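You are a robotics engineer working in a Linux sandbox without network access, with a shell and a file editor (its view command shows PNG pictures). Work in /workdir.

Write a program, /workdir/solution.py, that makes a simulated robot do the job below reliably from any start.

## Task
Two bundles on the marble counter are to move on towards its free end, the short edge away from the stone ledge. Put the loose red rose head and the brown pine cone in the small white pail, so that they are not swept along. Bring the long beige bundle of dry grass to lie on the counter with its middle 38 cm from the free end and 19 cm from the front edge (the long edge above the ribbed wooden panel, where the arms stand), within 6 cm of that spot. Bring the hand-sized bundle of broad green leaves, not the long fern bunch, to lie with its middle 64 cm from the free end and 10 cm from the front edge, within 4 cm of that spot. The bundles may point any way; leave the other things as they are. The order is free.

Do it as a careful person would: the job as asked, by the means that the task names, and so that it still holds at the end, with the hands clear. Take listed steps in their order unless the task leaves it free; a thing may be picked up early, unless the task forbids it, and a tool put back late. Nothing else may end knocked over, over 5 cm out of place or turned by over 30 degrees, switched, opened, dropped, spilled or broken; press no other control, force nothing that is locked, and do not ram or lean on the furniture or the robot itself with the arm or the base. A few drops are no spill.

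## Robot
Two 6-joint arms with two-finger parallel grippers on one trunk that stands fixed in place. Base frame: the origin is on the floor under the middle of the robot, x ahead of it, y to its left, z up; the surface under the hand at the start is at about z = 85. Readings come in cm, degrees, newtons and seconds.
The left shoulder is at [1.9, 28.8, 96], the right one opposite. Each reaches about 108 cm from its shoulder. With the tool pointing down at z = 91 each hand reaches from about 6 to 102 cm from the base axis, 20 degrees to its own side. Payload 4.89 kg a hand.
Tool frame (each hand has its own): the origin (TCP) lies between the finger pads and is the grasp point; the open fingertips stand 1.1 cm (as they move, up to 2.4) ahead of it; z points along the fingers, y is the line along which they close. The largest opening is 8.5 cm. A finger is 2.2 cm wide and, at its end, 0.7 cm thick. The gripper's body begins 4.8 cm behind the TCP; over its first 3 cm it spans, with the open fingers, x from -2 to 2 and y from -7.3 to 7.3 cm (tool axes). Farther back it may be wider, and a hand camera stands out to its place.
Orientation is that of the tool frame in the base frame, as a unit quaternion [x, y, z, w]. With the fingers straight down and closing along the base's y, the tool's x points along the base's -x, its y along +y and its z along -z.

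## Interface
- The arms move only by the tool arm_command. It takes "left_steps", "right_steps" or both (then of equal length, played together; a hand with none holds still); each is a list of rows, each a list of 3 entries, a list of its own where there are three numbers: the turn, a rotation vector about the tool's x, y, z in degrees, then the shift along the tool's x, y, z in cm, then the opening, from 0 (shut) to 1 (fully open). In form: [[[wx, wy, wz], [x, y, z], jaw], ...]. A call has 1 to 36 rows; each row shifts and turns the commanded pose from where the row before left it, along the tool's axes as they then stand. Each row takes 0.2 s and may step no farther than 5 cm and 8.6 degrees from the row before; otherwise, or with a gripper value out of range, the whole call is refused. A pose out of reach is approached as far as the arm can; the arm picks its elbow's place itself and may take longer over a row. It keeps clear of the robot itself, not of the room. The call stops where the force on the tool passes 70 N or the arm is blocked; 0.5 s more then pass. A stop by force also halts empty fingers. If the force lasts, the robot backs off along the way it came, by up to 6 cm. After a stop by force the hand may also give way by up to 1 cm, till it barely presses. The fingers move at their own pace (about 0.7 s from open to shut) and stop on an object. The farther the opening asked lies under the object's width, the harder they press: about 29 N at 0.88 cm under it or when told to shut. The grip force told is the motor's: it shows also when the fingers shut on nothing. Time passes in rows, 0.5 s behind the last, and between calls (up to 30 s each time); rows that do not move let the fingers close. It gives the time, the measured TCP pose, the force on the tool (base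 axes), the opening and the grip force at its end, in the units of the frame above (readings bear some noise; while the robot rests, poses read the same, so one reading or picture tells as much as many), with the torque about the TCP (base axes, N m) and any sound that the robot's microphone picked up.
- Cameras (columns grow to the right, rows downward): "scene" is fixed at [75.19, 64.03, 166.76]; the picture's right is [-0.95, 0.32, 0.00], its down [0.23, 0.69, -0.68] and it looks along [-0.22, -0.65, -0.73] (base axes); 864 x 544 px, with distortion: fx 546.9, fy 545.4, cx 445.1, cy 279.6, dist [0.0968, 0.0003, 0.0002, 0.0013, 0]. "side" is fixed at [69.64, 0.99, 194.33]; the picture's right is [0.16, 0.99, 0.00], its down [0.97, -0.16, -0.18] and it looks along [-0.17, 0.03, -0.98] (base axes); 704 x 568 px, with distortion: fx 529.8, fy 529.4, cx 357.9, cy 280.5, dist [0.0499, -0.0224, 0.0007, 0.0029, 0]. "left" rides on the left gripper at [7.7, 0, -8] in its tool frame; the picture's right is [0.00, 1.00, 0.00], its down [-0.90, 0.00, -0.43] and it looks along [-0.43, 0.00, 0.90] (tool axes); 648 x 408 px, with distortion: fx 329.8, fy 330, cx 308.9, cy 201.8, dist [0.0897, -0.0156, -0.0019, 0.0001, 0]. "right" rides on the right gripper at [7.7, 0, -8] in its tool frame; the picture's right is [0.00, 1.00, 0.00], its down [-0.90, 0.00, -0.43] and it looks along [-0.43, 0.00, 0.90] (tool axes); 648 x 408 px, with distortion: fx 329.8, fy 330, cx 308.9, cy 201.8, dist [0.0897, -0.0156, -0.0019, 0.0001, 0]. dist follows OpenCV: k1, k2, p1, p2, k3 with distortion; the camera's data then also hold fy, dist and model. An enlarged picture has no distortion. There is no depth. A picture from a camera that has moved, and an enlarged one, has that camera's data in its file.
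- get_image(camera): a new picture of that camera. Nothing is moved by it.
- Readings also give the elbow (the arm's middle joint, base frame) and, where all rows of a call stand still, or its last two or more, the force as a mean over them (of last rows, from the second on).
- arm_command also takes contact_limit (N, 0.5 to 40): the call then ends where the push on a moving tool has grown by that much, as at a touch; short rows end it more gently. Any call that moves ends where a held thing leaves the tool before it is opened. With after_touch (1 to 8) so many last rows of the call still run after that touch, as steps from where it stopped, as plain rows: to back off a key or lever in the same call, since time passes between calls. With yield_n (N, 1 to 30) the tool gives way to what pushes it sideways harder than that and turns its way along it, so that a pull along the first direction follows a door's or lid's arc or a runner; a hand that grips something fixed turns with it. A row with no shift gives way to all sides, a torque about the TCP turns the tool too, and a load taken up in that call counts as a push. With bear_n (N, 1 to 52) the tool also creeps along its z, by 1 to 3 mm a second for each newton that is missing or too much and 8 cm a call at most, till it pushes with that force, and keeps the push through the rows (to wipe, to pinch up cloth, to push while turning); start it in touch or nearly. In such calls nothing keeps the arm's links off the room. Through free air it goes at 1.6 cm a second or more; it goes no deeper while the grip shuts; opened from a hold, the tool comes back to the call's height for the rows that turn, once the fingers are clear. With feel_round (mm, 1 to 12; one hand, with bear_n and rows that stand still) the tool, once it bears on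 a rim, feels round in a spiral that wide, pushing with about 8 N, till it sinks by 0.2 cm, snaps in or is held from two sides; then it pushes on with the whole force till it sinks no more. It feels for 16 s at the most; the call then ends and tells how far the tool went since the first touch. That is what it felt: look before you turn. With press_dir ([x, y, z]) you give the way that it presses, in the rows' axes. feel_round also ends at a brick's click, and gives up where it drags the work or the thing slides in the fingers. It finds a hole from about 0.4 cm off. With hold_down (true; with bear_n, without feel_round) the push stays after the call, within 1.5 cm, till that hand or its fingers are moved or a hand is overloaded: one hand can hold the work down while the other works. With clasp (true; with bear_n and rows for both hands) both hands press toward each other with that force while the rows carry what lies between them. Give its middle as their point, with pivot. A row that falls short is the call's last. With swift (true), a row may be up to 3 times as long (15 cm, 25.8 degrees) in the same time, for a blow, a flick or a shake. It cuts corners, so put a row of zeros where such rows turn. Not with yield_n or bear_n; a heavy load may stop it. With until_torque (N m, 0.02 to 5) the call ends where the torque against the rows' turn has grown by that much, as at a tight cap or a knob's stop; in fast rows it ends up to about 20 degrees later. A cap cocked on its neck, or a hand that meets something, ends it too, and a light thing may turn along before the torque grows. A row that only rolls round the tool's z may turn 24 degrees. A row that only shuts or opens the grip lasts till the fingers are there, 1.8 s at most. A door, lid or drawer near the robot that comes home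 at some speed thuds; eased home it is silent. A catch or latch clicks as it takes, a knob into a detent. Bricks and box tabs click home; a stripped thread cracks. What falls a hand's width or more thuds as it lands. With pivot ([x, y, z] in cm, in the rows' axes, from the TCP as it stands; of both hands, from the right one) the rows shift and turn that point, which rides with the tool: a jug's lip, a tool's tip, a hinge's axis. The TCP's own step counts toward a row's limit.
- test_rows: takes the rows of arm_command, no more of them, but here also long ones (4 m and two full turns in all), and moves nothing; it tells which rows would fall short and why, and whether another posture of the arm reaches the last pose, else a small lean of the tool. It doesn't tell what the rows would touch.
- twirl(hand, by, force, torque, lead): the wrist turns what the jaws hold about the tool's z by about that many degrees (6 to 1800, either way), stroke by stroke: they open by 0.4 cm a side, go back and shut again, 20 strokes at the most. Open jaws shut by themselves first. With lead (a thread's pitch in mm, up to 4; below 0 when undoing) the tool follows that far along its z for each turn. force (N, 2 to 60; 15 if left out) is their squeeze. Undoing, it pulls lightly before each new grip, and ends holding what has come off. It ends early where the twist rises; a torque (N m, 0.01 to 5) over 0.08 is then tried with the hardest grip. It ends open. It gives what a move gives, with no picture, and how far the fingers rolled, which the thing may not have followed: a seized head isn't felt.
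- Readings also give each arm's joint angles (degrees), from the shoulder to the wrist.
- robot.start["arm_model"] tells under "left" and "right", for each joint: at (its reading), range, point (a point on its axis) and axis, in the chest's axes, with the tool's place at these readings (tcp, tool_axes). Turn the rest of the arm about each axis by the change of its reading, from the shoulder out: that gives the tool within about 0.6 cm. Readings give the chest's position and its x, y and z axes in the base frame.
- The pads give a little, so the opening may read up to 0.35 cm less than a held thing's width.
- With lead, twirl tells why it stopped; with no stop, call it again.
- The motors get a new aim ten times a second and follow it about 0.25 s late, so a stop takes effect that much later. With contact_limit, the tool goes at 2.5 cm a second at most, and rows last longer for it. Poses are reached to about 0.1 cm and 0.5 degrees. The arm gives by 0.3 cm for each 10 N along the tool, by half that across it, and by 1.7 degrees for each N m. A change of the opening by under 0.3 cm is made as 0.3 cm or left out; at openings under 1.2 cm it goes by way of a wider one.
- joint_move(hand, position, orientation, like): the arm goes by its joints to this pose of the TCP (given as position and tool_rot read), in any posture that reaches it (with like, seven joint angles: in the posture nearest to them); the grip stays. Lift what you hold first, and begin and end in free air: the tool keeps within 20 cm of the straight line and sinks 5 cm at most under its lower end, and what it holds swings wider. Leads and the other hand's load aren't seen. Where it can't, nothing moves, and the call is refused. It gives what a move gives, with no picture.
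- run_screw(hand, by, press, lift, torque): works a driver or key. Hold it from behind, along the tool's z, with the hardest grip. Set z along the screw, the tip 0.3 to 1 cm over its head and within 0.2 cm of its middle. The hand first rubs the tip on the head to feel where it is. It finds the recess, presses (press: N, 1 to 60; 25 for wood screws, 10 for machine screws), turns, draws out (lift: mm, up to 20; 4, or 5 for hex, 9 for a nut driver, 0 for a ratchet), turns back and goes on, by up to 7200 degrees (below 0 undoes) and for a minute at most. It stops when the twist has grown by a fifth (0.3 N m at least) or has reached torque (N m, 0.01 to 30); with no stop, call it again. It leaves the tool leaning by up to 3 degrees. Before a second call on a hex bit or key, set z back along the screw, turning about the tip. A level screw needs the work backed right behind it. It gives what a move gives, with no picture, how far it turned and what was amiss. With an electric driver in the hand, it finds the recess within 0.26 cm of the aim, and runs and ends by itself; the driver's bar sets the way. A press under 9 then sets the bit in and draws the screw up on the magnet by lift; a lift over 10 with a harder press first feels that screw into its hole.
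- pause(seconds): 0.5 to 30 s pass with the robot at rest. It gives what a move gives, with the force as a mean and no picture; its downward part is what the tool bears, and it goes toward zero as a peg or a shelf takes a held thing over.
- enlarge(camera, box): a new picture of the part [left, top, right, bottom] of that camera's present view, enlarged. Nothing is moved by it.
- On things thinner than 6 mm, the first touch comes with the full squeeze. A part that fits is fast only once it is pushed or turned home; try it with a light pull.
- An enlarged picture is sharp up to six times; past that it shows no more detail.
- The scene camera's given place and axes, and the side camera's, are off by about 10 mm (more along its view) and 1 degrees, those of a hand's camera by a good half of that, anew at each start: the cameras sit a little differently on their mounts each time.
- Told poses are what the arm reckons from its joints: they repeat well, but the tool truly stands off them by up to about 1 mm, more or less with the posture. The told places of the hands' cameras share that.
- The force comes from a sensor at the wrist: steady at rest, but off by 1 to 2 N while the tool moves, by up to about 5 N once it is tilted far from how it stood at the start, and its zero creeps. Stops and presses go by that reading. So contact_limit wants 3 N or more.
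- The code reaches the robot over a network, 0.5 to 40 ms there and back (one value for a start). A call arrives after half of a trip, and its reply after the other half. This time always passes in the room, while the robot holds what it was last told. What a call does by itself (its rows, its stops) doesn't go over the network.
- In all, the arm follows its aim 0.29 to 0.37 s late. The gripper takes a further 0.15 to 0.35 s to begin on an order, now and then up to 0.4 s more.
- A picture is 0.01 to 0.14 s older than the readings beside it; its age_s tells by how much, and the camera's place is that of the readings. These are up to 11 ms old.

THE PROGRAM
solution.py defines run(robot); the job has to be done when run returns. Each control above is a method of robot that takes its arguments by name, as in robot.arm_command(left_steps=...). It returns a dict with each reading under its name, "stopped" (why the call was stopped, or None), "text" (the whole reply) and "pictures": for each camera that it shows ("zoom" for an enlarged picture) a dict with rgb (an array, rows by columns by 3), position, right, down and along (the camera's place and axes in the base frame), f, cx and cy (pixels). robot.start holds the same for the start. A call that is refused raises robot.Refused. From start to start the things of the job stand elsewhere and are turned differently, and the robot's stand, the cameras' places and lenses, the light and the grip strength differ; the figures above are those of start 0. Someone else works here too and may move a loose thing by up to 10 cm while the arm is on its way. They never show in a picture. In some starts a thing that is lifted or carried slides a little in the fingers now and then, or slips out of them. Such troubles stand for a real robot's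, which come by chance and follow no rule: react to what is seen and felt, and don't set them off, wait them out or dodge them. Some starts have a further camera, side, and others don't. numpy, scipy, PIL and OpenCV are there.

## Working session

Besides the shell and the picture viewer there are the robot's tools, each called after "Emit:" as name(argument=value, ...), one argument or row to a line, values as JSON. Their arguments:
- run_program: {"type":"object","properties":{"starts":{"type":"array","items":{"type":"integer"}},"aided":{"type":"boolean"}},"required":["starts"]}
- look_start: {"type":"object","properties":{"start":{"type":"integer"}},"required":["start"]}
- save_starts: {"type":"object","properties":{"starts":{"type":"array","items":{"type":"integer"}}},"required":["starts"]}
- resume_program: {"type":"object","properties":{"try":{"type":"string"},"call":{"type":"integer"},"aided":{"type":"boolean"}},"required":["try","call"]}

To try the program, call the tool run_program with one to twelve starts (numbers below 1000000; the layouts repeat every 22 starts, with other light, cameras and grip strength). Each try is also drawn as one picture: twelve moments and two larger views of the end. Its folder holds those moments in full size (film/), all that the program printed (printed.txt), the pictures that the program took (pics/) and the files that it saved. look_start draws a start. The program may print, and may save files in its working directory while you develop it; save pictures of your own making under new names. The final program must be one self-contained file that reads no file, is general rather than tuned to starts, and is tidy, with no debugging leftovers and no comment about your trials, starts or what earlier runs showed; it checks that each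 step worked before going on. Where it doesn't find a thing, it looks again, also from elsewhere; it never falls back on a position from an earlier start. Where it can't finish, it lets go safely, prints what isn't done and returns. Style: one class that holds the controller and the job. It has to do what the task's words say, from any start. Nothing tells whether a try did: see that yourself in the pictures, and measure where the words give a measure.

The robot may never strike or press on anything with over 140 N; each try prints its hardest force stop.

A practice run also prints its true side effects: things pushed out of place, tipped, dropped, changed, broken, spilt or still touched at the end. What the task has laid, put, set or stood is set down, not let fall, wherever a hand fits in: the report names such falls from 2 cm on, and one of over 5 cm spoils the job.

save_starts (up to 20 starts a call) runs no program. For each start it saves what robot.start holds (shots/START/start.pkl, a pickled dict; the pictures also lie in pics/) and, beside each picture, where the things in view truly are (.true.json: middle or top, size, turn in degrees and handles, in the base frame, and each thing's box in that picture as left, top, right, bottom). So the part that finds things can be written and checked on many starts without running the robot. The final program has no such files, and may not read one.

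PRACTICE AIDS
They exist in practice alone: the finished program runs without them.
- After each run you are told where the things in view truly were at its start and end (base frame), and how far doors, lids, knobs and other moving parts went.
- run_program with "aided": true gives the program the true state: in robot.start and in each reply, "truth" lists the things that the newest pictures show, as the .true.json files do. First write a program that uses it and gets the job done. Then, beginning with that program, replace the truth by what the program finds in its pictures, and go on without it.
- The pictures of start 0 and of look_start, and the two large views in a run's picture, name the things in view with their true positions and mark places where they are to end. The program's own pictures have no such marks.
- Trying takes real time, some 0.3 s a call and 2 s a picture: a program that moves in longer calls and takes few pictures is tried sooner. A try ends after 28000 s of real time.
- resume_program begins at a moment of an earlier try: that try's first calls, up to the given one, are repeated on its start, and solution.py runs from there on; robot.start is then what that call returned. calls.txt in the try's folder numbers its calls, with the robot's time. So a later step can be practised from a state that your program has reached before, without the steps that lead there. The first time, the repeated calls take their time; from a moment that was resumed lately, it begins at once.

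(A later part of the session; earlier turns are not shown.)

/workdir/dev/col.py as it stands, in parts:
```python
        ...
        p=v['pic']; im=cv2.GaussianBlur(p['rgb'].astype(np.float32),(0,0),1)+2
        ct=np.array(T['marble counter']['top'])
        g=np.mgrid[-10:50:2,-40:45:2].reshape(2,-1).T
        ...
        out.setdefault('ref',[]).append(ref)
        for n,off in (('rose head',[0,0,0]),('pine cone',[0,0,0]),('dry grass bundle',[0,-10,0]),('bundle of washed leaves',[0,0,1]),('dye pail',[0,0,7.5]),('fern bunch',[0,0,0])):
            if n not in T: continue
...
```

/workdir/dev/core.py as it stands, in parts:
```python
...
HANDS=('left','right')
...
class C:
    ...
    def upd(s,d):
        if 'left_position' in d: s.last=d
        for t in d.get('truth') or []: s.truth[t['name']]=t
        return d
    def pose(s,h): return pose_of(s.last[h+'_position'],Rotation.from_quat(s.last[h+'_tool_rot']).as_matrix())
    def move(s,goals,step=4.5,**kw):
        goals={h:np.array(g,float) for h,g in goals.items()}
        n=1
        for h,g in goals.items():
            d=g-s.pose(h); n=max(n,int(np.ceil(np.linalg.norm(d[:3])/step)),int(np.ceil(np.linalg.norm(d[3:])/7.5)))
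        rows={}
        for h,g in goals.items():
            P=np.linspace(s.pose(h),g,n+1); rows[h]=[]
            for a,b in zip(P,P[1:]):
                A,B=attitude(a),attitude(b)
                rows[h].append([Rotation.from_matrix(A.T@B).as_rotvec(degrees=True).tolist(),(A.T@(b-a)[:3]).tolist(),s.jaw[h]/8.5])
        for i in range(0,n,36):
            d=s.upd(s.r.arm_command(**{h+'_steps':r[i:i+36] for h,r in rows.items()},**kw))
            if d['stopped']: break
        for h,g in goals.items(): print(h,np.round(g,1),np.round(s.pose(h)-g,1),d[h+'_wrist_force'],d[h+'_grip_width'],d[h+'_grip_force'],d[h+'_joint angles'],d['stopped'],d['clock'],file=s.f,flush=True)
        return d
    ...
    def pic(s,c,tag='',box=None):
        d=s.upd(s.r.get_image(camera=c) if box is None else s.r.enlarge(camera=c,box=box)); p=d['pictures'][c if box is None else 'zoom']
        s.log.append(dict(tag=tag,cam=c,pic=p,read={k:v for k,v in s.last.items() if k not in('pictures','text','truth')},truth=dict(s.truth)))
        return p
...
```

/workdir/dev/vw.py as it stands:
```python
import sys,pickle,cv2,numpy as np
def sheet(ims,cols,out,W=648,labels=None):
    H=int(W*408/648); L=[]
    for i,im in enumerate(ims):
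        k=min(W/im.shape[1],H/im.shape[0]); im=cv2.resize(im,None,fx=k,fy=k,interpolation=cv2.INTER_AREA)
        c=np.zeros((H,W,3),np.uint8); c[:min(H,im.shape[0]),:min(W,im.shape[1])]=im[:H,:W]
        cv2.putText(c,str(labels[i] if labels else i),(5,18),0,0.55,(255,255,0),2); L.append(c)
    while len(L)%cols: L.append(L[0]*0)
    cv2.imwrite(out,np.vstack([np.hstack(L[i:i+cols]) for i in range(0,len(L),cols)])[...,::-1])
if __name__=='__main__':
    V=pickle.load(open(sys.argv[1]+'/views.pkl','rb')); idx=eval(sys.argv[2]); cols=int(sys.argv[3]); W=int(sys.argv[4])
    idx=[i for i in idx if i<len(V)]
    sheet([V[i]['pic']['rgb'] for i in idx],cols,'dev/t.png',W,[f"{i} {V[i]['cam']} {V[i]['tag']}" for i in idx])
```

View /workdir/dev/t.png

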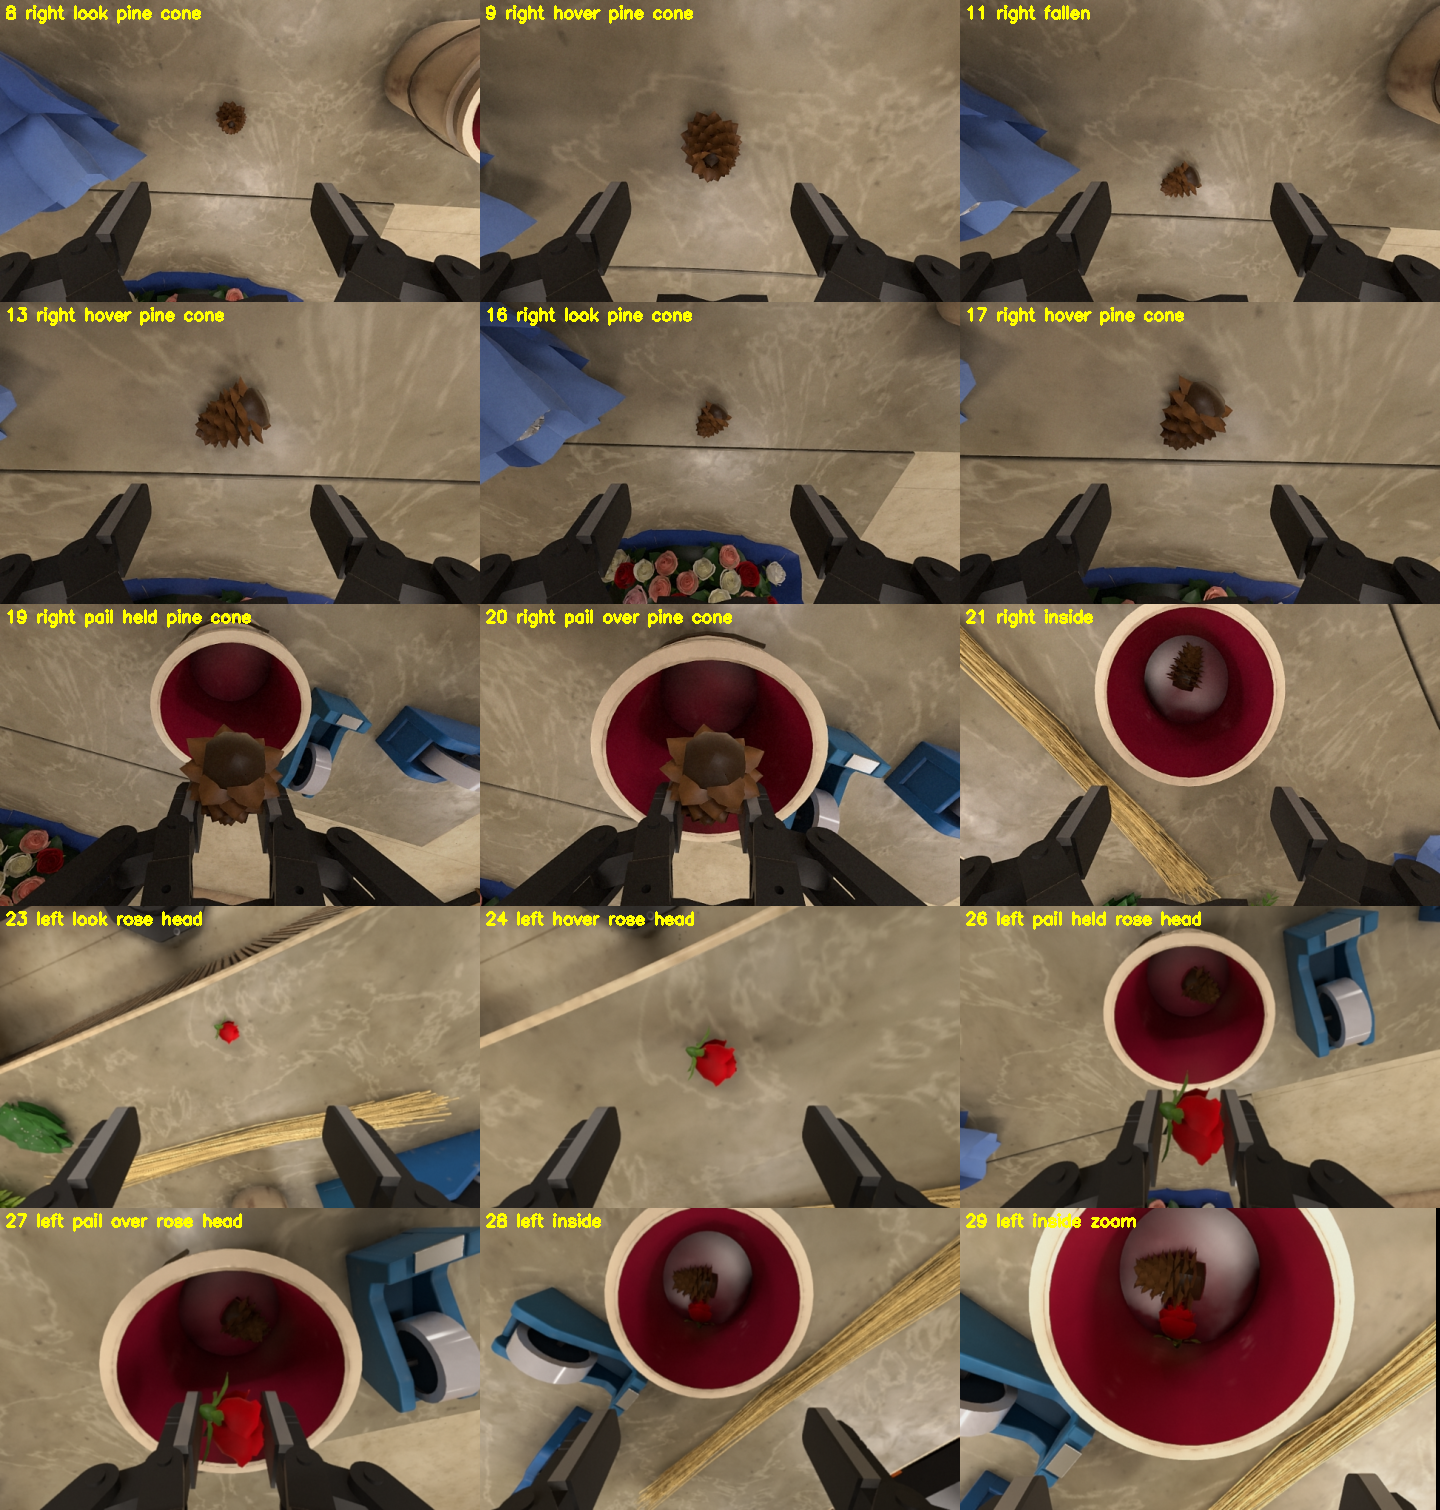

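```bash
cd /workdir; cat > dev/p1.py <<'E'
import numpy as np, cv2, pickle, glob, time, itertools
from types import SimpleNamespace
from scipy.spatial.transform import Rotation
from scipy.optimize import least_squares
from scipy import ndimage
import sys; sys.path.insert(0,'dev')
from core import attitude,pose_of
TOP=85.0; HANDS=('left','right')
def hand_boxes(opening):
    half=opening/2; tip=2.4-1.3*(opening/8.5)**2.6
    side=[[-1.1,half,tip-3.8,1.1,half+1.1,tip],[-1.4,half,-5.0,1.4,half+3.1,tip-3.4],[-2,0,-9.7,2,max(6.7,half+3.1),-4.8]]
    side+= [[a,-e,c,d,-b,f] for a,b,c,d,e,f in side]
    return np.array(side+[[-5.3,-3.7,-19.5,3.7,3.7,-7.8],[3,-1.6,-11.5,9.3,1.6,-7.5],[-5,-5,-30,5,5,-19.5]]).reshape(-1,2,3)
def corners(boxes):
    return np.array([list(itertools.product(*b.T)) for b in boxes])
def grid(box,z,cell):
    x,y=np.meshgrid(np.arange(box[0],box[1],cell),np.arange(box[2],box[3],cell),indexing='ij')
    return np.stack([x,y,np.full_like(x,z,dtype=float)],-1)
class P:
    def __init__(s): s.mount={h:np.zeros(6) for h in HANDS}
    def camera(s,v,mount=None):
        m=s.mount[v.hand] if mount is None else mount
        return v.origin+m[:3]@v.axes, Rotation.from_rotvec(m[3:],degrees=True).as_matrix()@v.axes
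    def project(s,v,pts):
        o,A=s.camera(v); c=(pts-o)@A.T
        x,y=(c[...,i]/np.maximum(c[...,2],0.1) for i in (0,1)); r=x*x+y*y
        k1,k2,p1,p2=v.dist[:4]; q=np.minimum(r,1.6); g=1+k1*q+k2*q*q
        u=x*g+(2*p1*x*y+p2*(r+2*x*x))*(r<3); w=y*g+(2*p2*x*y+p1*(r+2*y*y))*(r<3)
        return (np.stack([u,w],-1)*v.focal+v.middle).clip(-2e4,2e4).astype(np.float32)
    def sample(s,v,im,pts):
        return cv2.remap(im.astype(np.float32),s.project(v,pts),None,cv2.INTER_LINEAR)
    def view(s,hand,pic,read):
        v=SimpleNamespace(hand=hand,origin=np.array(pic['position']),axes=np.array([pic[k] for k in('right','down','along')]),dist=pic['dist'],focal=np.array([pic['f'],pic['fy']]),middle=np.array([pic['cx'],pic['cy']]),rgb=pic['rgb'])
        R=Rotation.from_quat(read[hand+'_tool_rot']).as_matrix(); p=np.array(read[hand+'_position'])
        free=np.ones(pic['rgb'].shape[:2],np.uint8)
        b=hand_boxes(read[hand+'_grip_width'])[:6]+np.array([-1,1])[:,None]*0.5
        for c in corners(b):
            cv2.fillConvexPoly(free,cv2.convexHull(s.project(v,p+c@R.T).astype(np.int32)),0)
        v.free=free>0
        L=np.log(cv2.GaussianBlur(pic['rgb'].astype(np.float32),(0,0),0.8)+8)
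        tone=np.stack([L[...,0]-L[...,1],L[...,2]-L[...,1],L.max(-1)],-1)
        plain=v.free&(np.abs(tone[...,0]-0.1)<0.25)&(np.abs(tone[...,1]+0.2)<0.3)
        G=grid((45,90,-35,50),TOP,0.5); on=s.sample(v,plain,G)>0.99
        v.tone=tone-np.median(s.sample(v,tone,G)[on] if on.sum()>100 else tone[plain],0)
        return v
    def calibrate(s,views):
        cell=0.16; G=grid((35,95,-45,60),TOP,cell); flat=[]
        for v in views:
            T=s.sample(v,v.tone,G); ok=(s.sample(v,v.free,G)>0.99)&(np.abs(T[...,:2]).max(-1)<0.13)&(np.abs(T[...,2])<0.5)
            l=cv2.GaussianBlur(T[...,2],(0,0),1)-cv2.GaussianBlur(T[...,2],(0,0),5)
            flat.append((l,ndimage.minimum_filter(ok,49)))
        pairs=[]; r,w=22,16
        for (i,(a,oa)),(j,(b,ob)) in itertools.combinations(enumerate(flat),2):
            for x,y in itertools.product(*(range(r+w,n-r-w,24) for n in a.shape)):
                if oa[x,y] and ob[x,y]:
                    sc=cv2.matchTemplate(b[x-r-w:x+r+w+1,y-r-w:y+r+w+1],a[x-r:x+r+1,y-r:y+r+1],cv2.TM_CCOEFF_NORMED)
                    dx,dy=np.unravel_index(sc.argmax(),sc.shape)
                    if sc.max()>0.65: pairs.append((i,j,G[x,y],G[x+dx-w,y+dy-w]))
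        I=np.array([p[:2] for p in pairs]); Q=np.array([p[2:] for p in pairs])
        O=np.array([v.origin for v in views]); A=np.array([v.axes for v in views])
        rays=np.einsum('nkab,nkb->nka',A[I],Q-O[I])
        def res(m,z=True):
            cams=[s.camera(v,m[:12].reshape(2,6)[HANDS.index(v.hand)]) for v in views]
            o,a=(np.array(c)[I] for c in zip(*cams)); d=np.einsum('nkab,nka->nkb',a,rays)
            hit=o+d*((TOP+m[12]-o[...,2])/d[...,2])[...,None]
            return np.r_[(hit[:,0]-hit[:,1])[:,:2].ravel()/0.12,m[:12]/0.6,m[12]/ZS]
        f=least_squares(res,np.zeros(13),loss='soft_l1'); f=least_squares(res,f.x,loss='cauchy')
        s.mount=dict(zip(HANDS,f.x[:12].reshape(2,6)))
        return len(pairs),np.median(np.abs(res(np.zeros(13))))*0.12,np.median(np.abs(f.fun))*0.12,f.x
ZS=0.01
if __name__=='__main__':
    np.set_printoptions(precision=2,suppress=True,linewidth=200)
    for f in sorted(glob.glob('runs/007_*/views.pkl')):
        V=pickle.load(open(f,'rb')); s=P(); t=time.time()
        views=[s.view(v['cam'],v['pic'],v['read']) for v in V[:8]]
        for ZS in (0.01,3):
            s.mount={h:np.zeros(6) for h in HANDS}
            print(f[5:16],*[np.round(x,2) for x in s.calibrate(views)],round(time.time()-t,1))
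E
python3 dev/p1.py
```

```text
007_start10 574 0.48 0.05 [ 0.1  -0.31  0.07 -0.73  0.19  0.06 -0.1  -0.46 -0.16 -0.01  0.21  0.06  0.11] 2.3
007_start10 574 0.48 0.05 [ 0.09 -0.31  0.06 -0.72  0.19  0.06 -0.1  -0.46 -0.17 -0.    0.21  0.05  0.12] 3.6
007_start13 581 0.48 0.04 [-0.61  0.71 -0.8   0.08  0.18 -0.1   0.41  0.06 -0.01  0.11 -0.22  0.17  0.14] 1.5
007_start13 581 0.48 0.04 [-0.61  0.71 -0.81  0.09  0.17 -0.1   0.41  0.06 -0.02  0.11 -0.22  0.17  0.15] 3.0
007_start16 492 0.8 0.05 [ 0.54  0.32 -0.52 -0.54 -0.33 -0.05  0.32 -0.32  0.9  -0.82  0.24  0.46 -0.  ] 1.4
007_start16 492 0.8 0.05 [ 0.55  0.33 -0.46 -0.57 -0.33 -0.05  0.32 -0.33  0.95 -0.83  0.24  0.47 -0.08] 2.5
007_start18 529 0.32 0.04 [ 0.27 -0.32  0.32 -0.17 -0.2   0.89  0.14  0.01 -0.76  0.35 -0.23  0.04 -0.18] 1.6
007_start18 529 0.32 0.04 [ 0.27 -0.33  0.32 -0.17 -0.2   0.89  0.14  0.01 -0.76  0.35 -0.23  0.04 -0.18] 2.9
007_start3/ 512 0.32 0.06 [ 0.33  0.3  -0.06 -0.53  0.   -0.18 -0.38  0.43 -1.59  0.43 -0.36  0.25 -0.  ] 1.6
007_start3/ 512 0.32 0.06 [ 0.34  0.3  -0.03 -0.54  0.   -0.19 -0.37  0.43 -1.57  0.42 -0.35  0.26 -0.04] 2.9
007_start5/ 575 0.32 0.05 [ 0.34  0.27  0.92 -0.51  0.12  0.12  0.11 -0.07  0.13 -0.64 -0.38  0.19  0.  ] 1.3
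007_start5/ 575 0.32 0.05 [ 0.33  0.27  0.89 -0.49  0.12  0.12  0.1  -0.07  0.11 -0.63 -0.39  0.19  0.04] 2.4
007_start7/ 480 0.16 0.04 [-0.    0.14 -0.15 -0.34  0.22 -0.09  0.02 -0.06 -0.79 -0.19 -0.03 -0.49 -0.15] 1.5
007_start7/ 480 0.16 0.04 [-0.    0.14 -0.14 -0.34  0.22 -0.09  0.02 -0.06 -0.78 -0.19 -0.03 -0.48 -0.17] 2.7
007_start8/ 445 0.32 0.04 [ 0.27  0.8   0.75 -0.34  0.02  0.32 -0.25  0.07 -0.01  0.09 -0.12  0.48 -0.09] 1.4
007_start8/ 445 0.32 0.04 [ 0.27  0.79  0.77 -0.34  0.03  0.32 -0.25  0.06 -0.    0.09 -0.12  0.48 -0.11] 2.5
```

```bash
cd /workdir; cat > dev/p2.py <<'E'
from p1 import *
import p1
np.set_printoptions(precision=2,suppress=True,linewidth=200)
def edge(s,views,outward,span,reach):
    """line at which marble gives way to something lighter"""
    out=np.array([*outward,0.]); side=np.array([-out[1],out[0],0]) 
    d=np.arange(*reach,0.15); best=(-9,)
    t=np.arange(*span,1.0)
    G=d[:,None,None]*out+t[None,:,None]*np.abs(side)+[0,0,TOP]
    L=np.ma.array([s.sample(v,v.tone[...,2],G) for v in views],mask=[s.sample(v,v.free,G)<0.99 for v in views])
    step=np.ma.median(L[:,4:]-L[:,:-4],0).filled(0)
    sc=[]
    for slope in np.arange(-0.15,0.151,0.005):
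        rows=np.arange(len(step))[:,None]+slope*(t-t.mean())/0.15
        prof=np.percentile(ndimage.map_coordinates(step,[rows,np.broadcast_to(np.arange(len(t)),rows.shape)],order=1),35,axis=1)
        sc.append((prof.max(),d[prof.argmax()+2],slope,prof))
    b=max(sc,key=lambda a:a[0]); p=b[3].copy(); k=p.argmax(); p[max(0,k-12):k+12]=0
    return np.array(b[:3]),p.max()
data={}
for f in sorted(glob.glob('runs/007_*/views.pkl')):
    V=pickle.load(open(f,'rb')); s=P(); t=time.time()
    views=[s.view(v['cam'],v['pic'],v['read']) for v in V[:8]]; s.calibrate(views)
    views=[s.view(v['cam'],v['pic'],v['read']) if 'dist' in v['pic'] else None for v in V]
    top=V[7]['truth']['marble counter']['top']
    print(f[5:16],top[0]-14,top[1]+51,*edge(s,views[:8],(-1,0),(-35,45),(-55,-15)),*edge(s,views[:8],(0,1),(42,88),(35,85)))
    data[f]=s.mount
pickle.dump(data,open('dev/mounts.pkl','wb'))
E
python3 dev/p2.py
```

```text
007_start10 30.0 61.0 [  0.31 -30.55   0.  ] 0.0015270484 [ 0.26 60.8   0.  ] 0.013782171
007_start13 35.0 61.0 [  0.3 -35.5  -0. ] 0.0356796 [ 0.22 60.8  -0.  ] 0.003918962
007_start16 35.0 56.0 [  0.29 -35.65   0.  ] 0.039836697 [ 0.25 56.15  0.  ] 0.009542374
007_start18 35.0 66.0 [  0.28 -35.35   0.  ] 0.07010942 [ 0.23 65.75  0.  ] 0.003767401
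007_start3/ 35.0 61.0 [  0.27 -35.35   0.  ] 0.03571265 [ 0.23 60.95  0.  ] 0.007268615
007_start5/ 30.0 61.0 [  0.3 -30.4   0. ] 0.0018851948 [ 0.22 60.95 -0.01] 0.004463953
007_start7/ 40.0 56.0 [  0.29 -40.45   0.  ] 0.018207785 [ 0.25 55.85 -0.01] 0.0054431716
007_start8/ 35.0 61.0 [  0.28 -35.5    0.  ] 0.0295984 [ 0.25 60.95  0.  ] 0.005231231
```

```bash
cd /workdir; cat > dev/p3.py <<'E'
from p1 import *
import matplotlib; matplotlib.use('Agg'); import matplotlib.pyplot as plt
M=pickle.load(open('dev/mounts.pkl','rb'))
S={}
rng=np.random.default_rng(0)
def add(k,s,v,pts):
    pts=pts[None]; ok=s.sample(v,v.free,pts)[0]>0.99
    if ok.any(): S.setdefault(k,[]).append(s.sample(v,v.tone,pts)[0][ok])
for f in M:
    V=pickle.load(open(f,'rb')); s=P(); s.mount=M[f]
    for i,w in enumerate(V):
        if 'dist' not in w['pic']: continue
        v=s.view(w['cam'],w['pic'],w['read']); T={k:np.array(t.get('centre',[0,0,0])) for k,t in w['truth'].items()}
        ball=lambda r,n=40: rng.uniform(-1,1,(n,3))*r
        if w['tag'] in('survey',):
            for k,n,r in (('rose','rose head',.6),('cone','pine cone',.8),('grass','dry grass bundle',[.7,20,.3]),('leaves','bundle of washed leaves',[2,2,.5])):
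                if n in T: add(k,s,v,T[n]+ball(np.array(r)))
            add('marble',s,v,np.array([48,35,85])+ball(np.array([6,18,0])))
            if 'dye pail' in T:
                add('pail in',s,v,T['dye pail']+[0,0,7.5]+ball(np.array([3.5,3.5,0])))
                add('pail out',s,v,T['dye pail']+[0,0,-5]+ball(np.array([2,2,1])))
        if w['tag'] in('look rose head','hover rose head'): add('rose',s,v,T['rose head']+ball(.6))
        if w['tag'] in('look pine cone','hover pine cone'): add('cone',s,v,T['pine cone']+ball(.8))
        if w['tag']=='inside':
            add('pail in',s,v,T['dye pail']+[0,0,7.5]+ball(np.array([3.5,3.5,0]),200)) if i<len(V)-3 else 0
            for k,n in (('rose in','rose head'),('cone in','pine cone')):
                if np.linalg.norm((T[n]-T['dye pail'])[:2])<5: add(k,s,v,T[n]+ball(.6,60))
fig,ax=plt.subplots(1,2,figsize=(18,9))
for k,l in S.items():
    a=np.vstack(l); print(k,len(a),np.round(np.percentile(a,[3,20,50,80,97],axis=0).T,2).tolist())
    ax[0].plot(a[:,0],a[:,1],'.',ms=2,label=k); ax[1].plot(a[:,0],a[:,2],'.',ms=2)
ax[0].legend(markerscale=8); [x.grid() for x in ax]; plt.tight_layout(); plt.savefig('dev/t.png',dpi=80)
E
python3 dev/p3.py
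```

```text
Traceback (most recent call last):
  File "/workdir/dev/p3.py", line 2, in <module>
    import matplotlib; matplotlib.use('Agg'); import matplotlib.pyplot as plt
    ^^^^^^^^^^^^^^^^^
ModuleNotFoundError: No module named 'matplotlib'
```

View /workdir/dev/t.png

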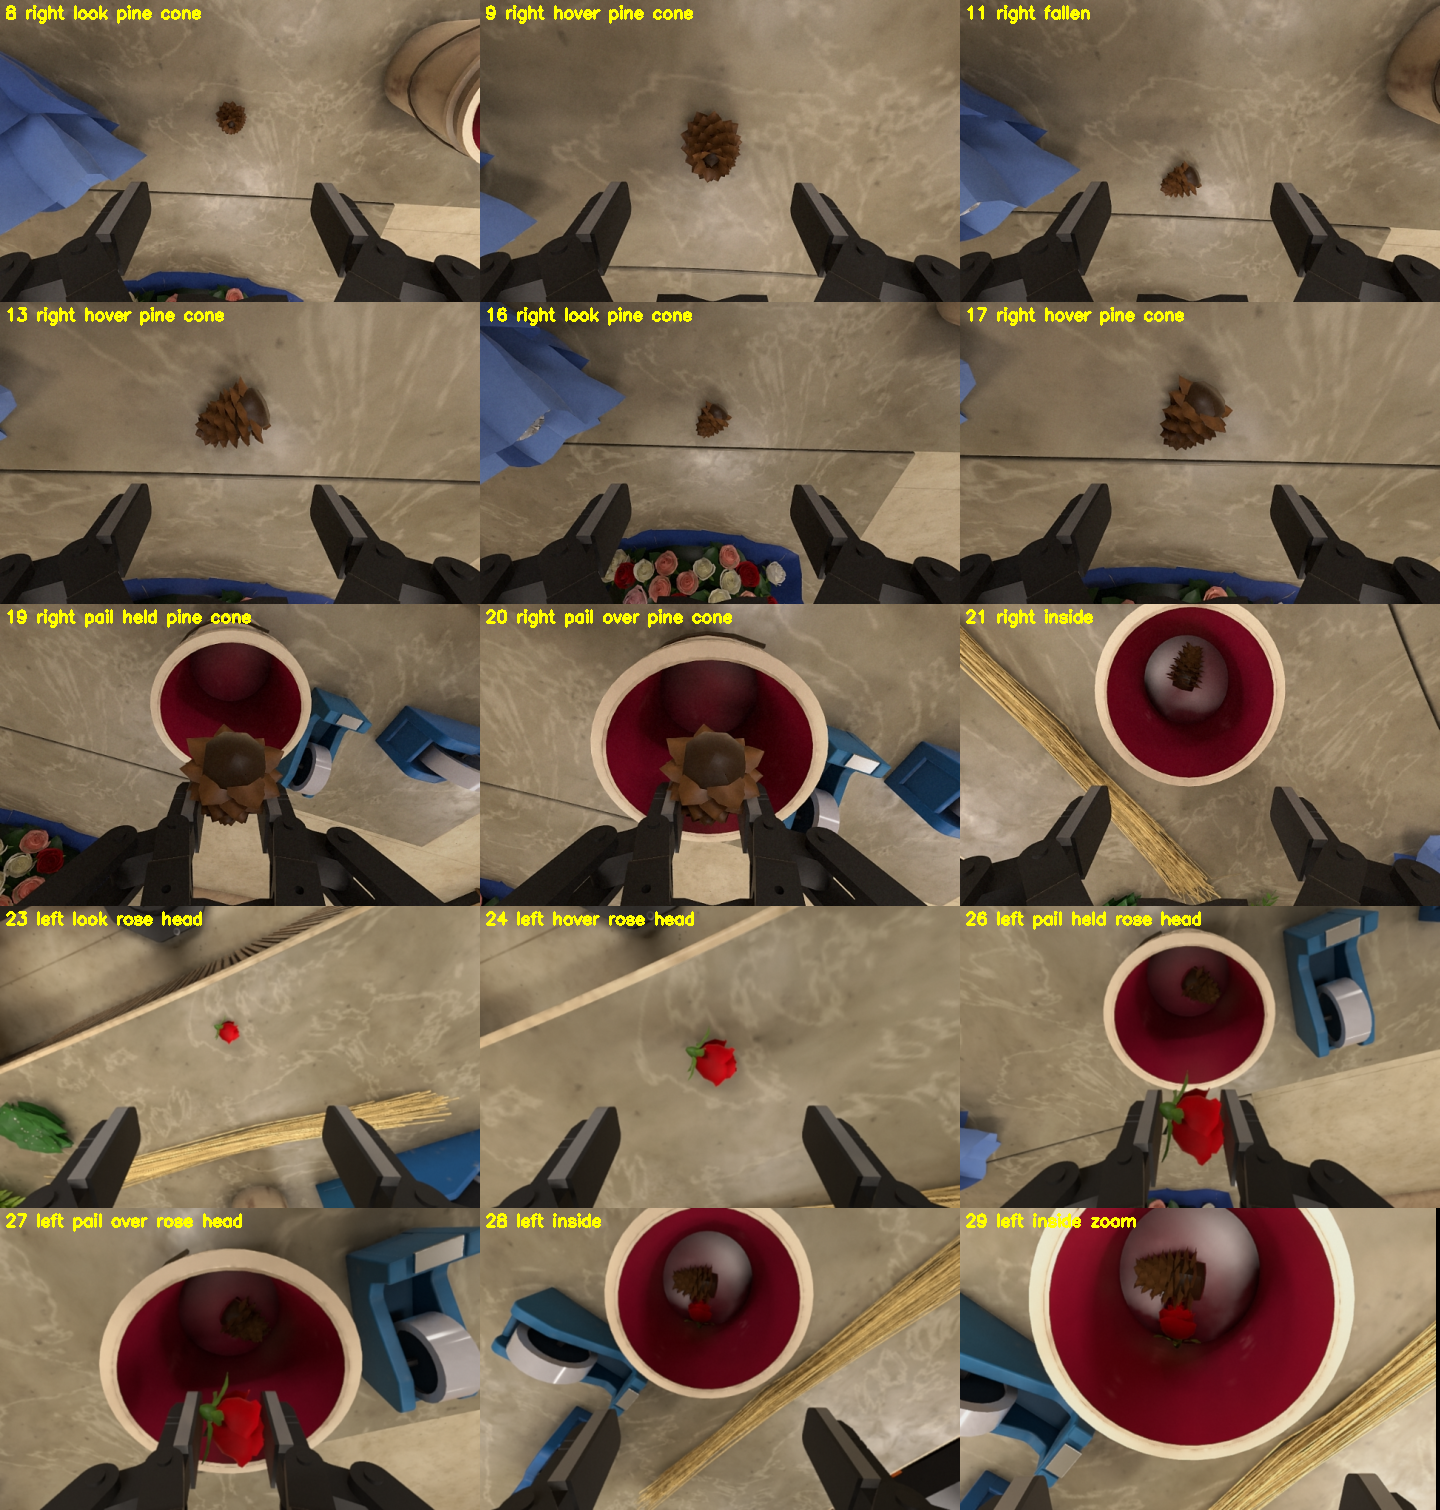

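```bash
cd /workdir; python3 - <<'E'
s=open('dev/p3.py').read()
s=s.replace("import matplotlib; matplotlib.use('Agg'); import matplotlib.pyplot as plt\n","")
s=s[:s.index("fig,ax=")]+'''
cols={'rose':(0,0,255),'cone':(0,80,140),'grass':(0,200,220),'leaves':(0,160,0),'marble':(128,128,128),'pail in':(200,0,200),'pail out':(255,200,0),'rose in':(0,130,255),'cone in':(0,0,0)}
im=np.full((700,1500,3),255,np.uint8)
X=lambda a,o:int(o+(a+1)*180); Y=lambda b:int(250-b*200)
for o in (0,760):
    for t in np.arange(-2,3.1,0.5):
        if t>=-1: cv2.line(im,(X(t,o),0),(X(t,o),700),(220,)*3); cv2.putText(im,str(t),(X(t,o),690),0,.4,(0,0,0))
        cv2.line(im,(o,Y(t)),(o+720,Y(t)),(220,)*3); cv2.putText(im,str(t),(o,Y(t)),0,.4,(0,0,0))
for n,(k,l) in enumerate(S.items()):
    a=np.vstack(l); print(k,len(a),np.round(np.percentile(a,[3,20,50,80,97],axis=0).T,2).tolist())
    cv2.putText(im,k,(600,500+n*18),0,.5,cols[k],2)
    for p in a[rng.permutation(len(a))[:1500]]:
        cv2.circle(im,(X(p[0],0),Y(p[1])),1,cols[k],-1); cv2.circle(im,(X(p[0],760),Y(p[2])),1,cols[k],-1)
cv2.imwrite('dev/t.png',im)
'''
open('dev/p3.py','w').write(s)
E
python3 dev/p3.py
```

```text
rose 2480 [[0.3, 1.69, 1.93, 2.26, 2.59], [-0.55, 0.27, 0.36, 0.47, 0.61], [-0.42, -0.16, 0.0, 0.14, 0.25]]
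grass 1285 [[-0.0, 0.05, 0.07, 0.08, 0.1], [-0.3, -0.26, -0.23, -0.18, 0.01], [-0.09, 0.08, 0.21, 0.3, 0.37]]
marble 1308 [[-0.02, -0.01, -0.0, 0.0, 0.01], [-0.03, -0.01, 0.0, 0.02, 0.05], [-0.1, -0.04, 0.01, 0.06, 0.13]]
cone 2772 [[0.12, 0.23, 0.32, 0.37, 0.44], [-0.57, -0.46, -0.36, -0.15, 0.01], [-1.25, -1.09, -0.92, -0.68, -0.43]]
leaves 1015 [[-0.65, -0.57, -0.5, -0.44, -0.36], [-0.6, -0.51, -0.39, -0.31, -0.22], [-0.69, -0.59, -0.49, -0.4, -0.32]]
pail out 995 [[0.02, 0.03, 0.04, 0.06, 0.11], [-0.07, -0.03, -0.01, -0.0, 0.02], [-0.29, -0.06, 0.11, 0.15, 0.2]]
pail in 1954 [[0.15, 0.58, 1.12, 1.64, 1.83], [-0.24, 0.24, 0.41, 0.77, 0.99], [-1.4, -1.01, -0.72, -0.44, -0.25]]
cone in 720 [[0.11, 0.35, 0.39, 0.42, 0.47], [-0.55, -0.49, -0.42, -0.31, 0.05], [-1.47, -1.3, -1.17, -1.07, -0.94]]
rose in 480 [[0.98, 1.82, 2.12, 2.27, 2.37], [-0.35, 0.25, 0.32, 0.38, 0.45], [-0.97, -0.66, -0.54, -0.41, -0.32]]
```

View /workdir/dev/t.png

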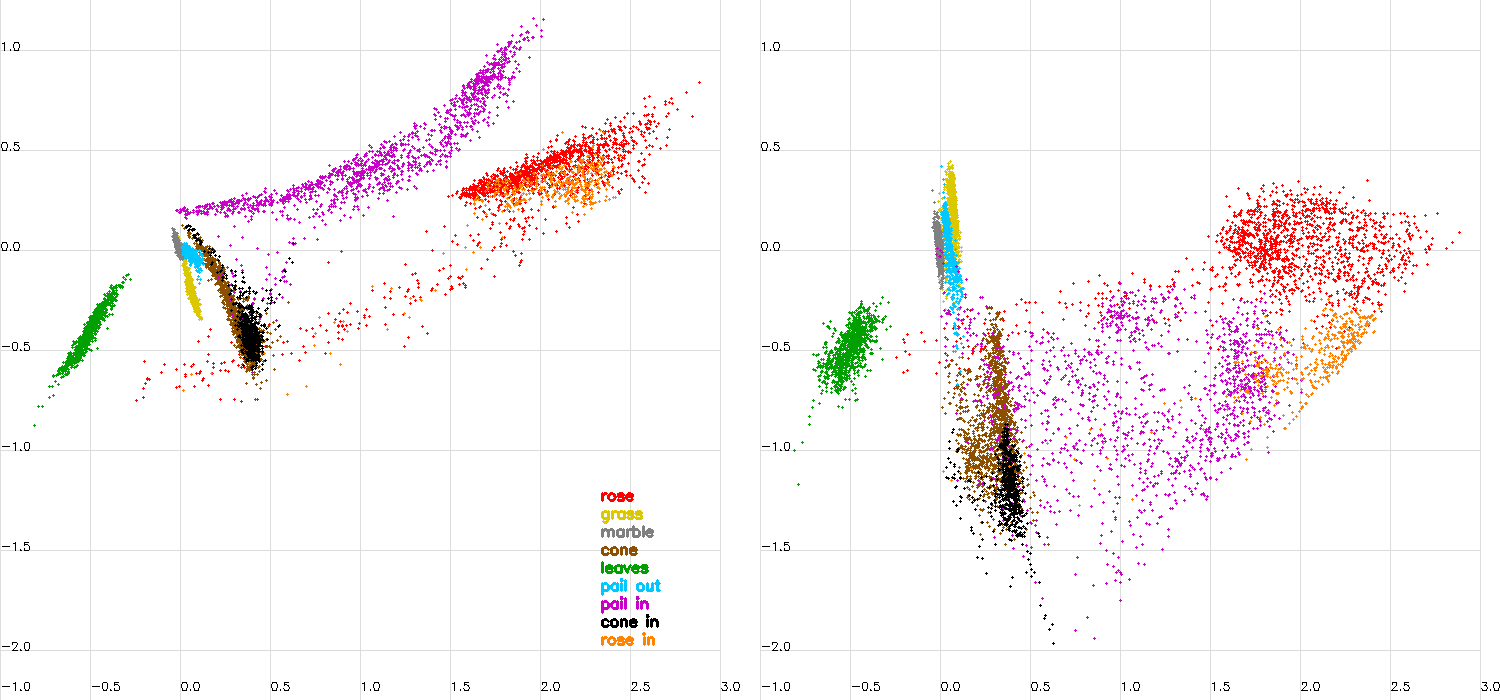

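```bash
cd /workdir; cat > dev/p4.py <<'E'
from p1 import *
from vw import sheet
M=pickle.load(open('dev/mounts.pkl','rb'))
def masks(tone):
    a,b,l=np.moveaxis(tone,-1,0)
    return dict(rose=(a>0.7)&(b<0.28*a-0.1),lining=(a>0.45)&(b>0.28*a-0.1),cone=(a>0.11)&(a<0.65)&(b<0.08)&(l<-0.3),green=(a<-0.12)&(b<0),blue=(a<0)&(b>0.4),grass=(a>-0.03)&(a<0.2)&(b<-0.11)&(l>-0.3))
C=dict(rose=(255,0,0),lining=(255,0,255),cone=(255,128,0),green=(0,255,0),blue=(0,128,255),grass=(255,255,0))
ims=[]
for f,idx in (('runs/007_start3/views.pkl',[0,1,3,5,9,17,19,28]),('runs/007_start16/views.pkl',[0,1,3,4]),('runs/007_start10/views.pkl',[1,3,5,12])):
    V=pickle.load(open(f,'rb')); s=P(); s.mount=M[f]
    for i in idx:
        w=V[i]; v=s.view(w['cam'],w['pic'],w['read']); im=(v.rgb*0.6).astype(np.uint8)
        for k,m in masks(v.tone).items(): im[m]=C[k]
        im[~v.free]=im[~v.free]//2+np.array([0,60,60],np.uint8); ims.append(im)
sheet(ims,3,'dev/t.png',500)
E
python3 dev/p4.py
```

```text
(no output)
```

View /workdir/dev/t.png

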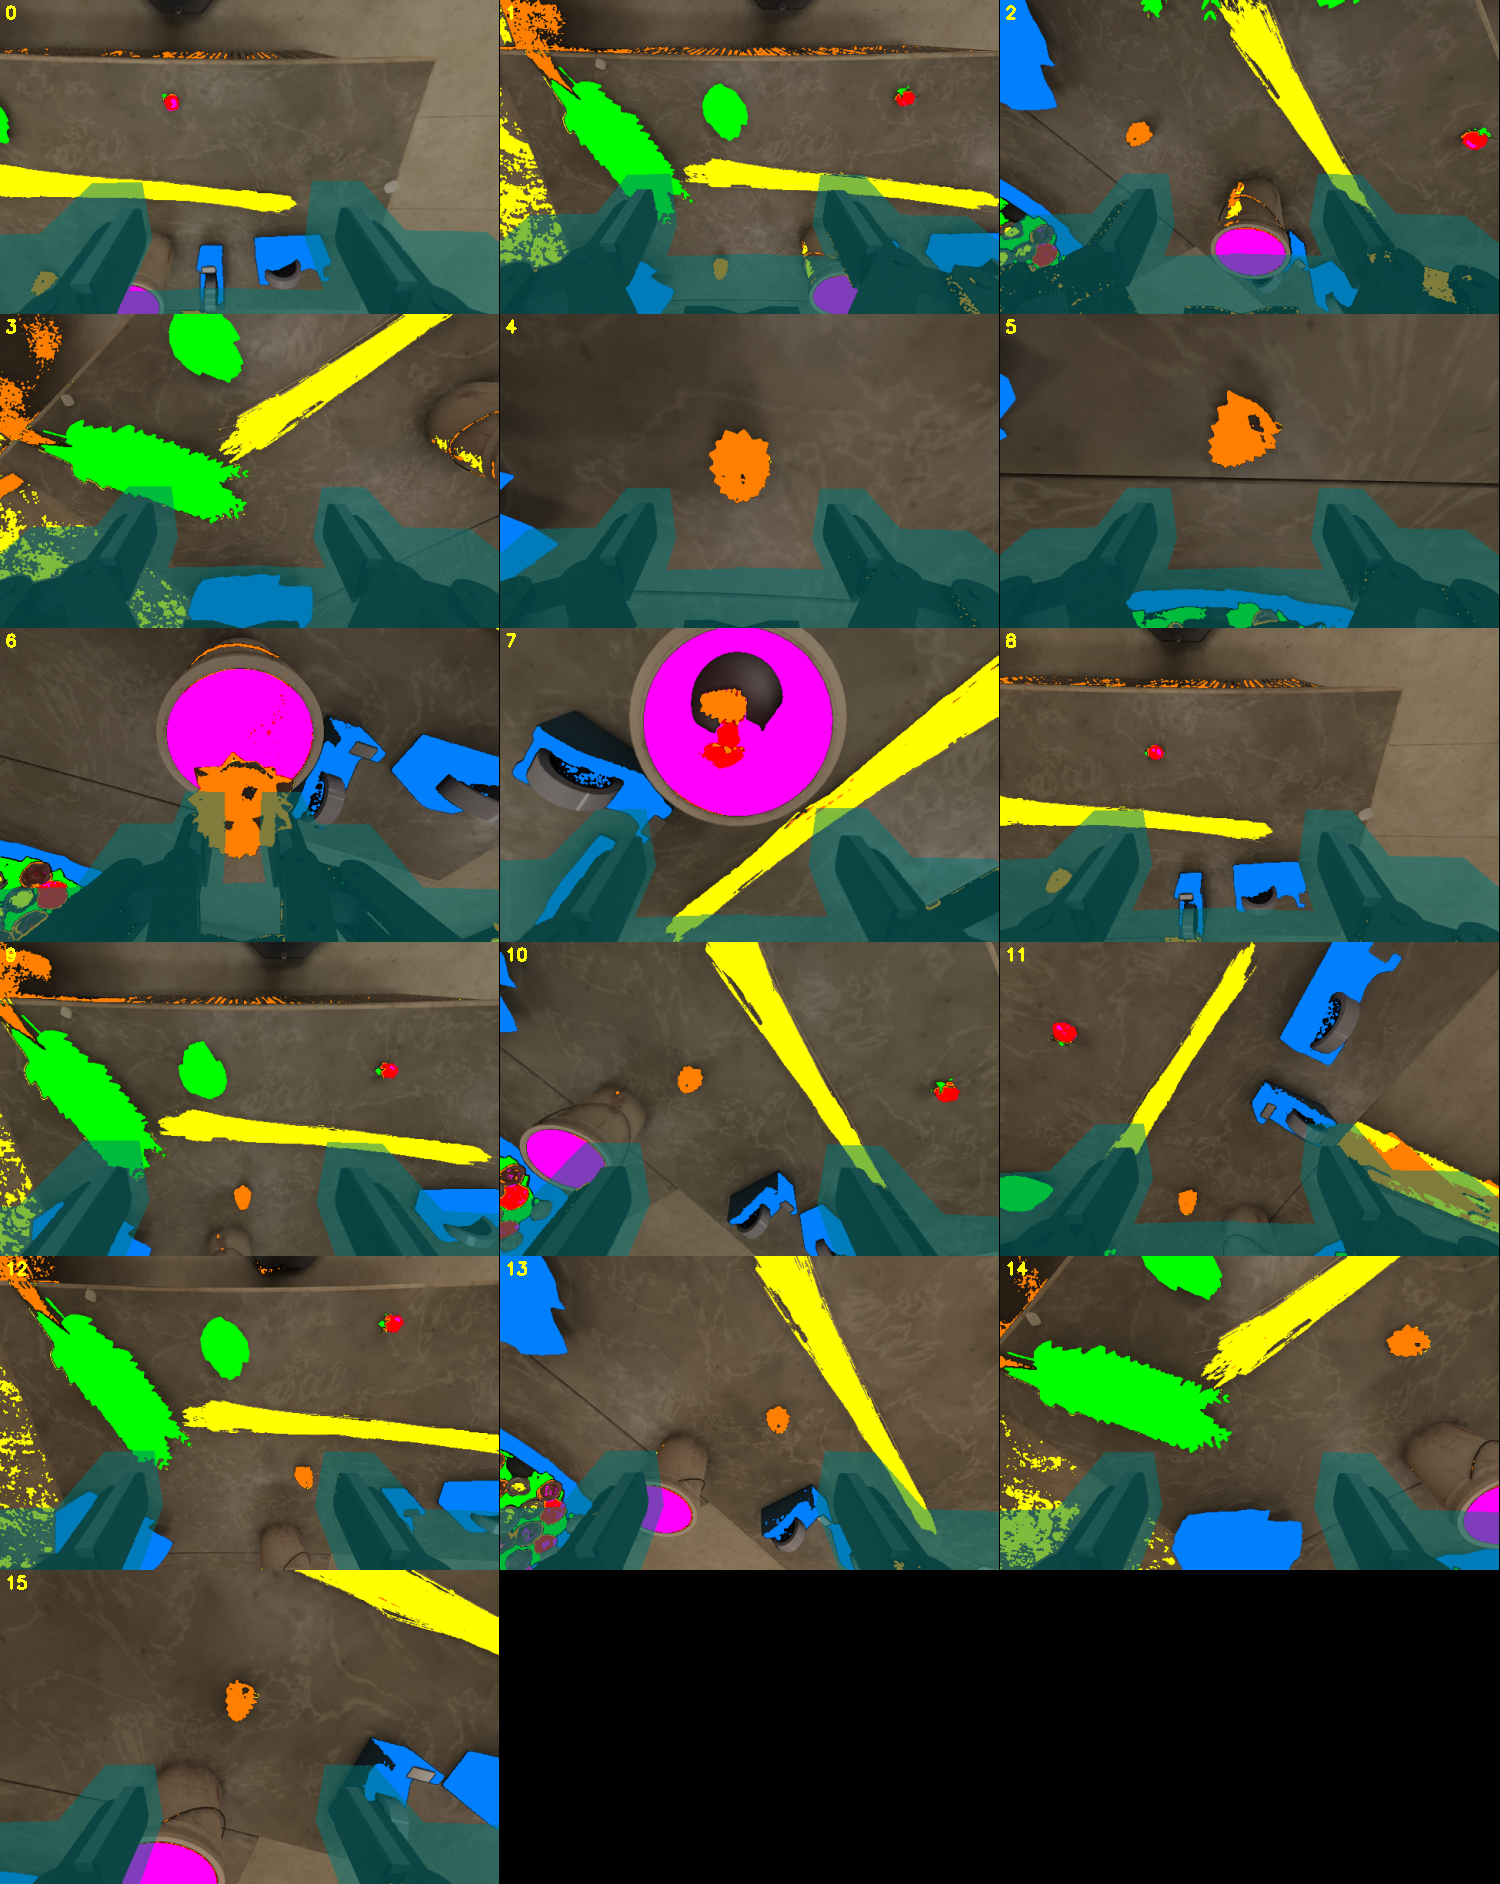

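```bash
cd /workdir; cat dev/e7.py; cat runs/012_start10/printed.txt | cut -c1-260 | head -20; python3 dev/vw.py runs/012_start10 "range(0,12)" 4 380; python3 - <<'E'
import pickle
V=pickle.load(open('/workdir/runs/006_start66/views.pkl','rb'))
print([(i,v['tag'],v['read'][v['cam']+'_grip_width']) for i,v in enumerate(V) if v['tag']=='fingers'])
E
```

```text
def run(robot):
    s=C(robot); h='right'; out=open('out.txt','w')
    def show(tag,d): return '%.1f:%.2f/%.1f%s '%(tag,d[h+'_grip_width'],d[h+'_grip_force'],'L' if d['stopped'] else '')
    z=[[0,0,0],[0,0,0]]
    s.move({'left':[40,45,120,0,0,0]})
    c=s.T('rose head'); s.jaw[h]=6.5; s.move({h:[c[0],c[1],94,0,0,0]}); s.r.pause(seconds=1)
    for rel in (0,22,45,68,90,112,135,158):
        s.jaw[h]=6.5
        s.pic(h); c=s.T('rose head'); yaw=(s.truth['rose head']['yaw']-rel+60)%180-60
        s.move({h:[c[0],c[1],92,yaw,0,0]}); s.move({h:[c[0],c[1],87.45,yaw,0,0]},step=1.5); txt=''
        for w in np.arange(4.1,2.6,-0.1):
            s.upd(robot.arm_command(right_steps=[z+[(w+0.45)/8.5]]))
            d=s.upd(robot.arm_command(right_steps=[z+[w/8.5]]))
            if d[h+'_grip_force']>0.45 or d['stopped']: txt+=show(w,d)
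            if d[h+'_grip_force']>3 or d['stopped']: break
        s.pic(h,'grip')
        print('rel',round(s.truth['rose head']['yaw']-yaw),s.truth['rose head']['tilt'],txt,'Fz',d[h+'_wrist_force'][2],file=out,flush=True)
        s.grip(h,6.5); s.move({h:[c[0],c[1],92,yaw,0,0]})
    s.save()
[(11, 'fingers', 4.84), (13, 'fingers', 3.0), (15, 'fingers', 0.0)]
```

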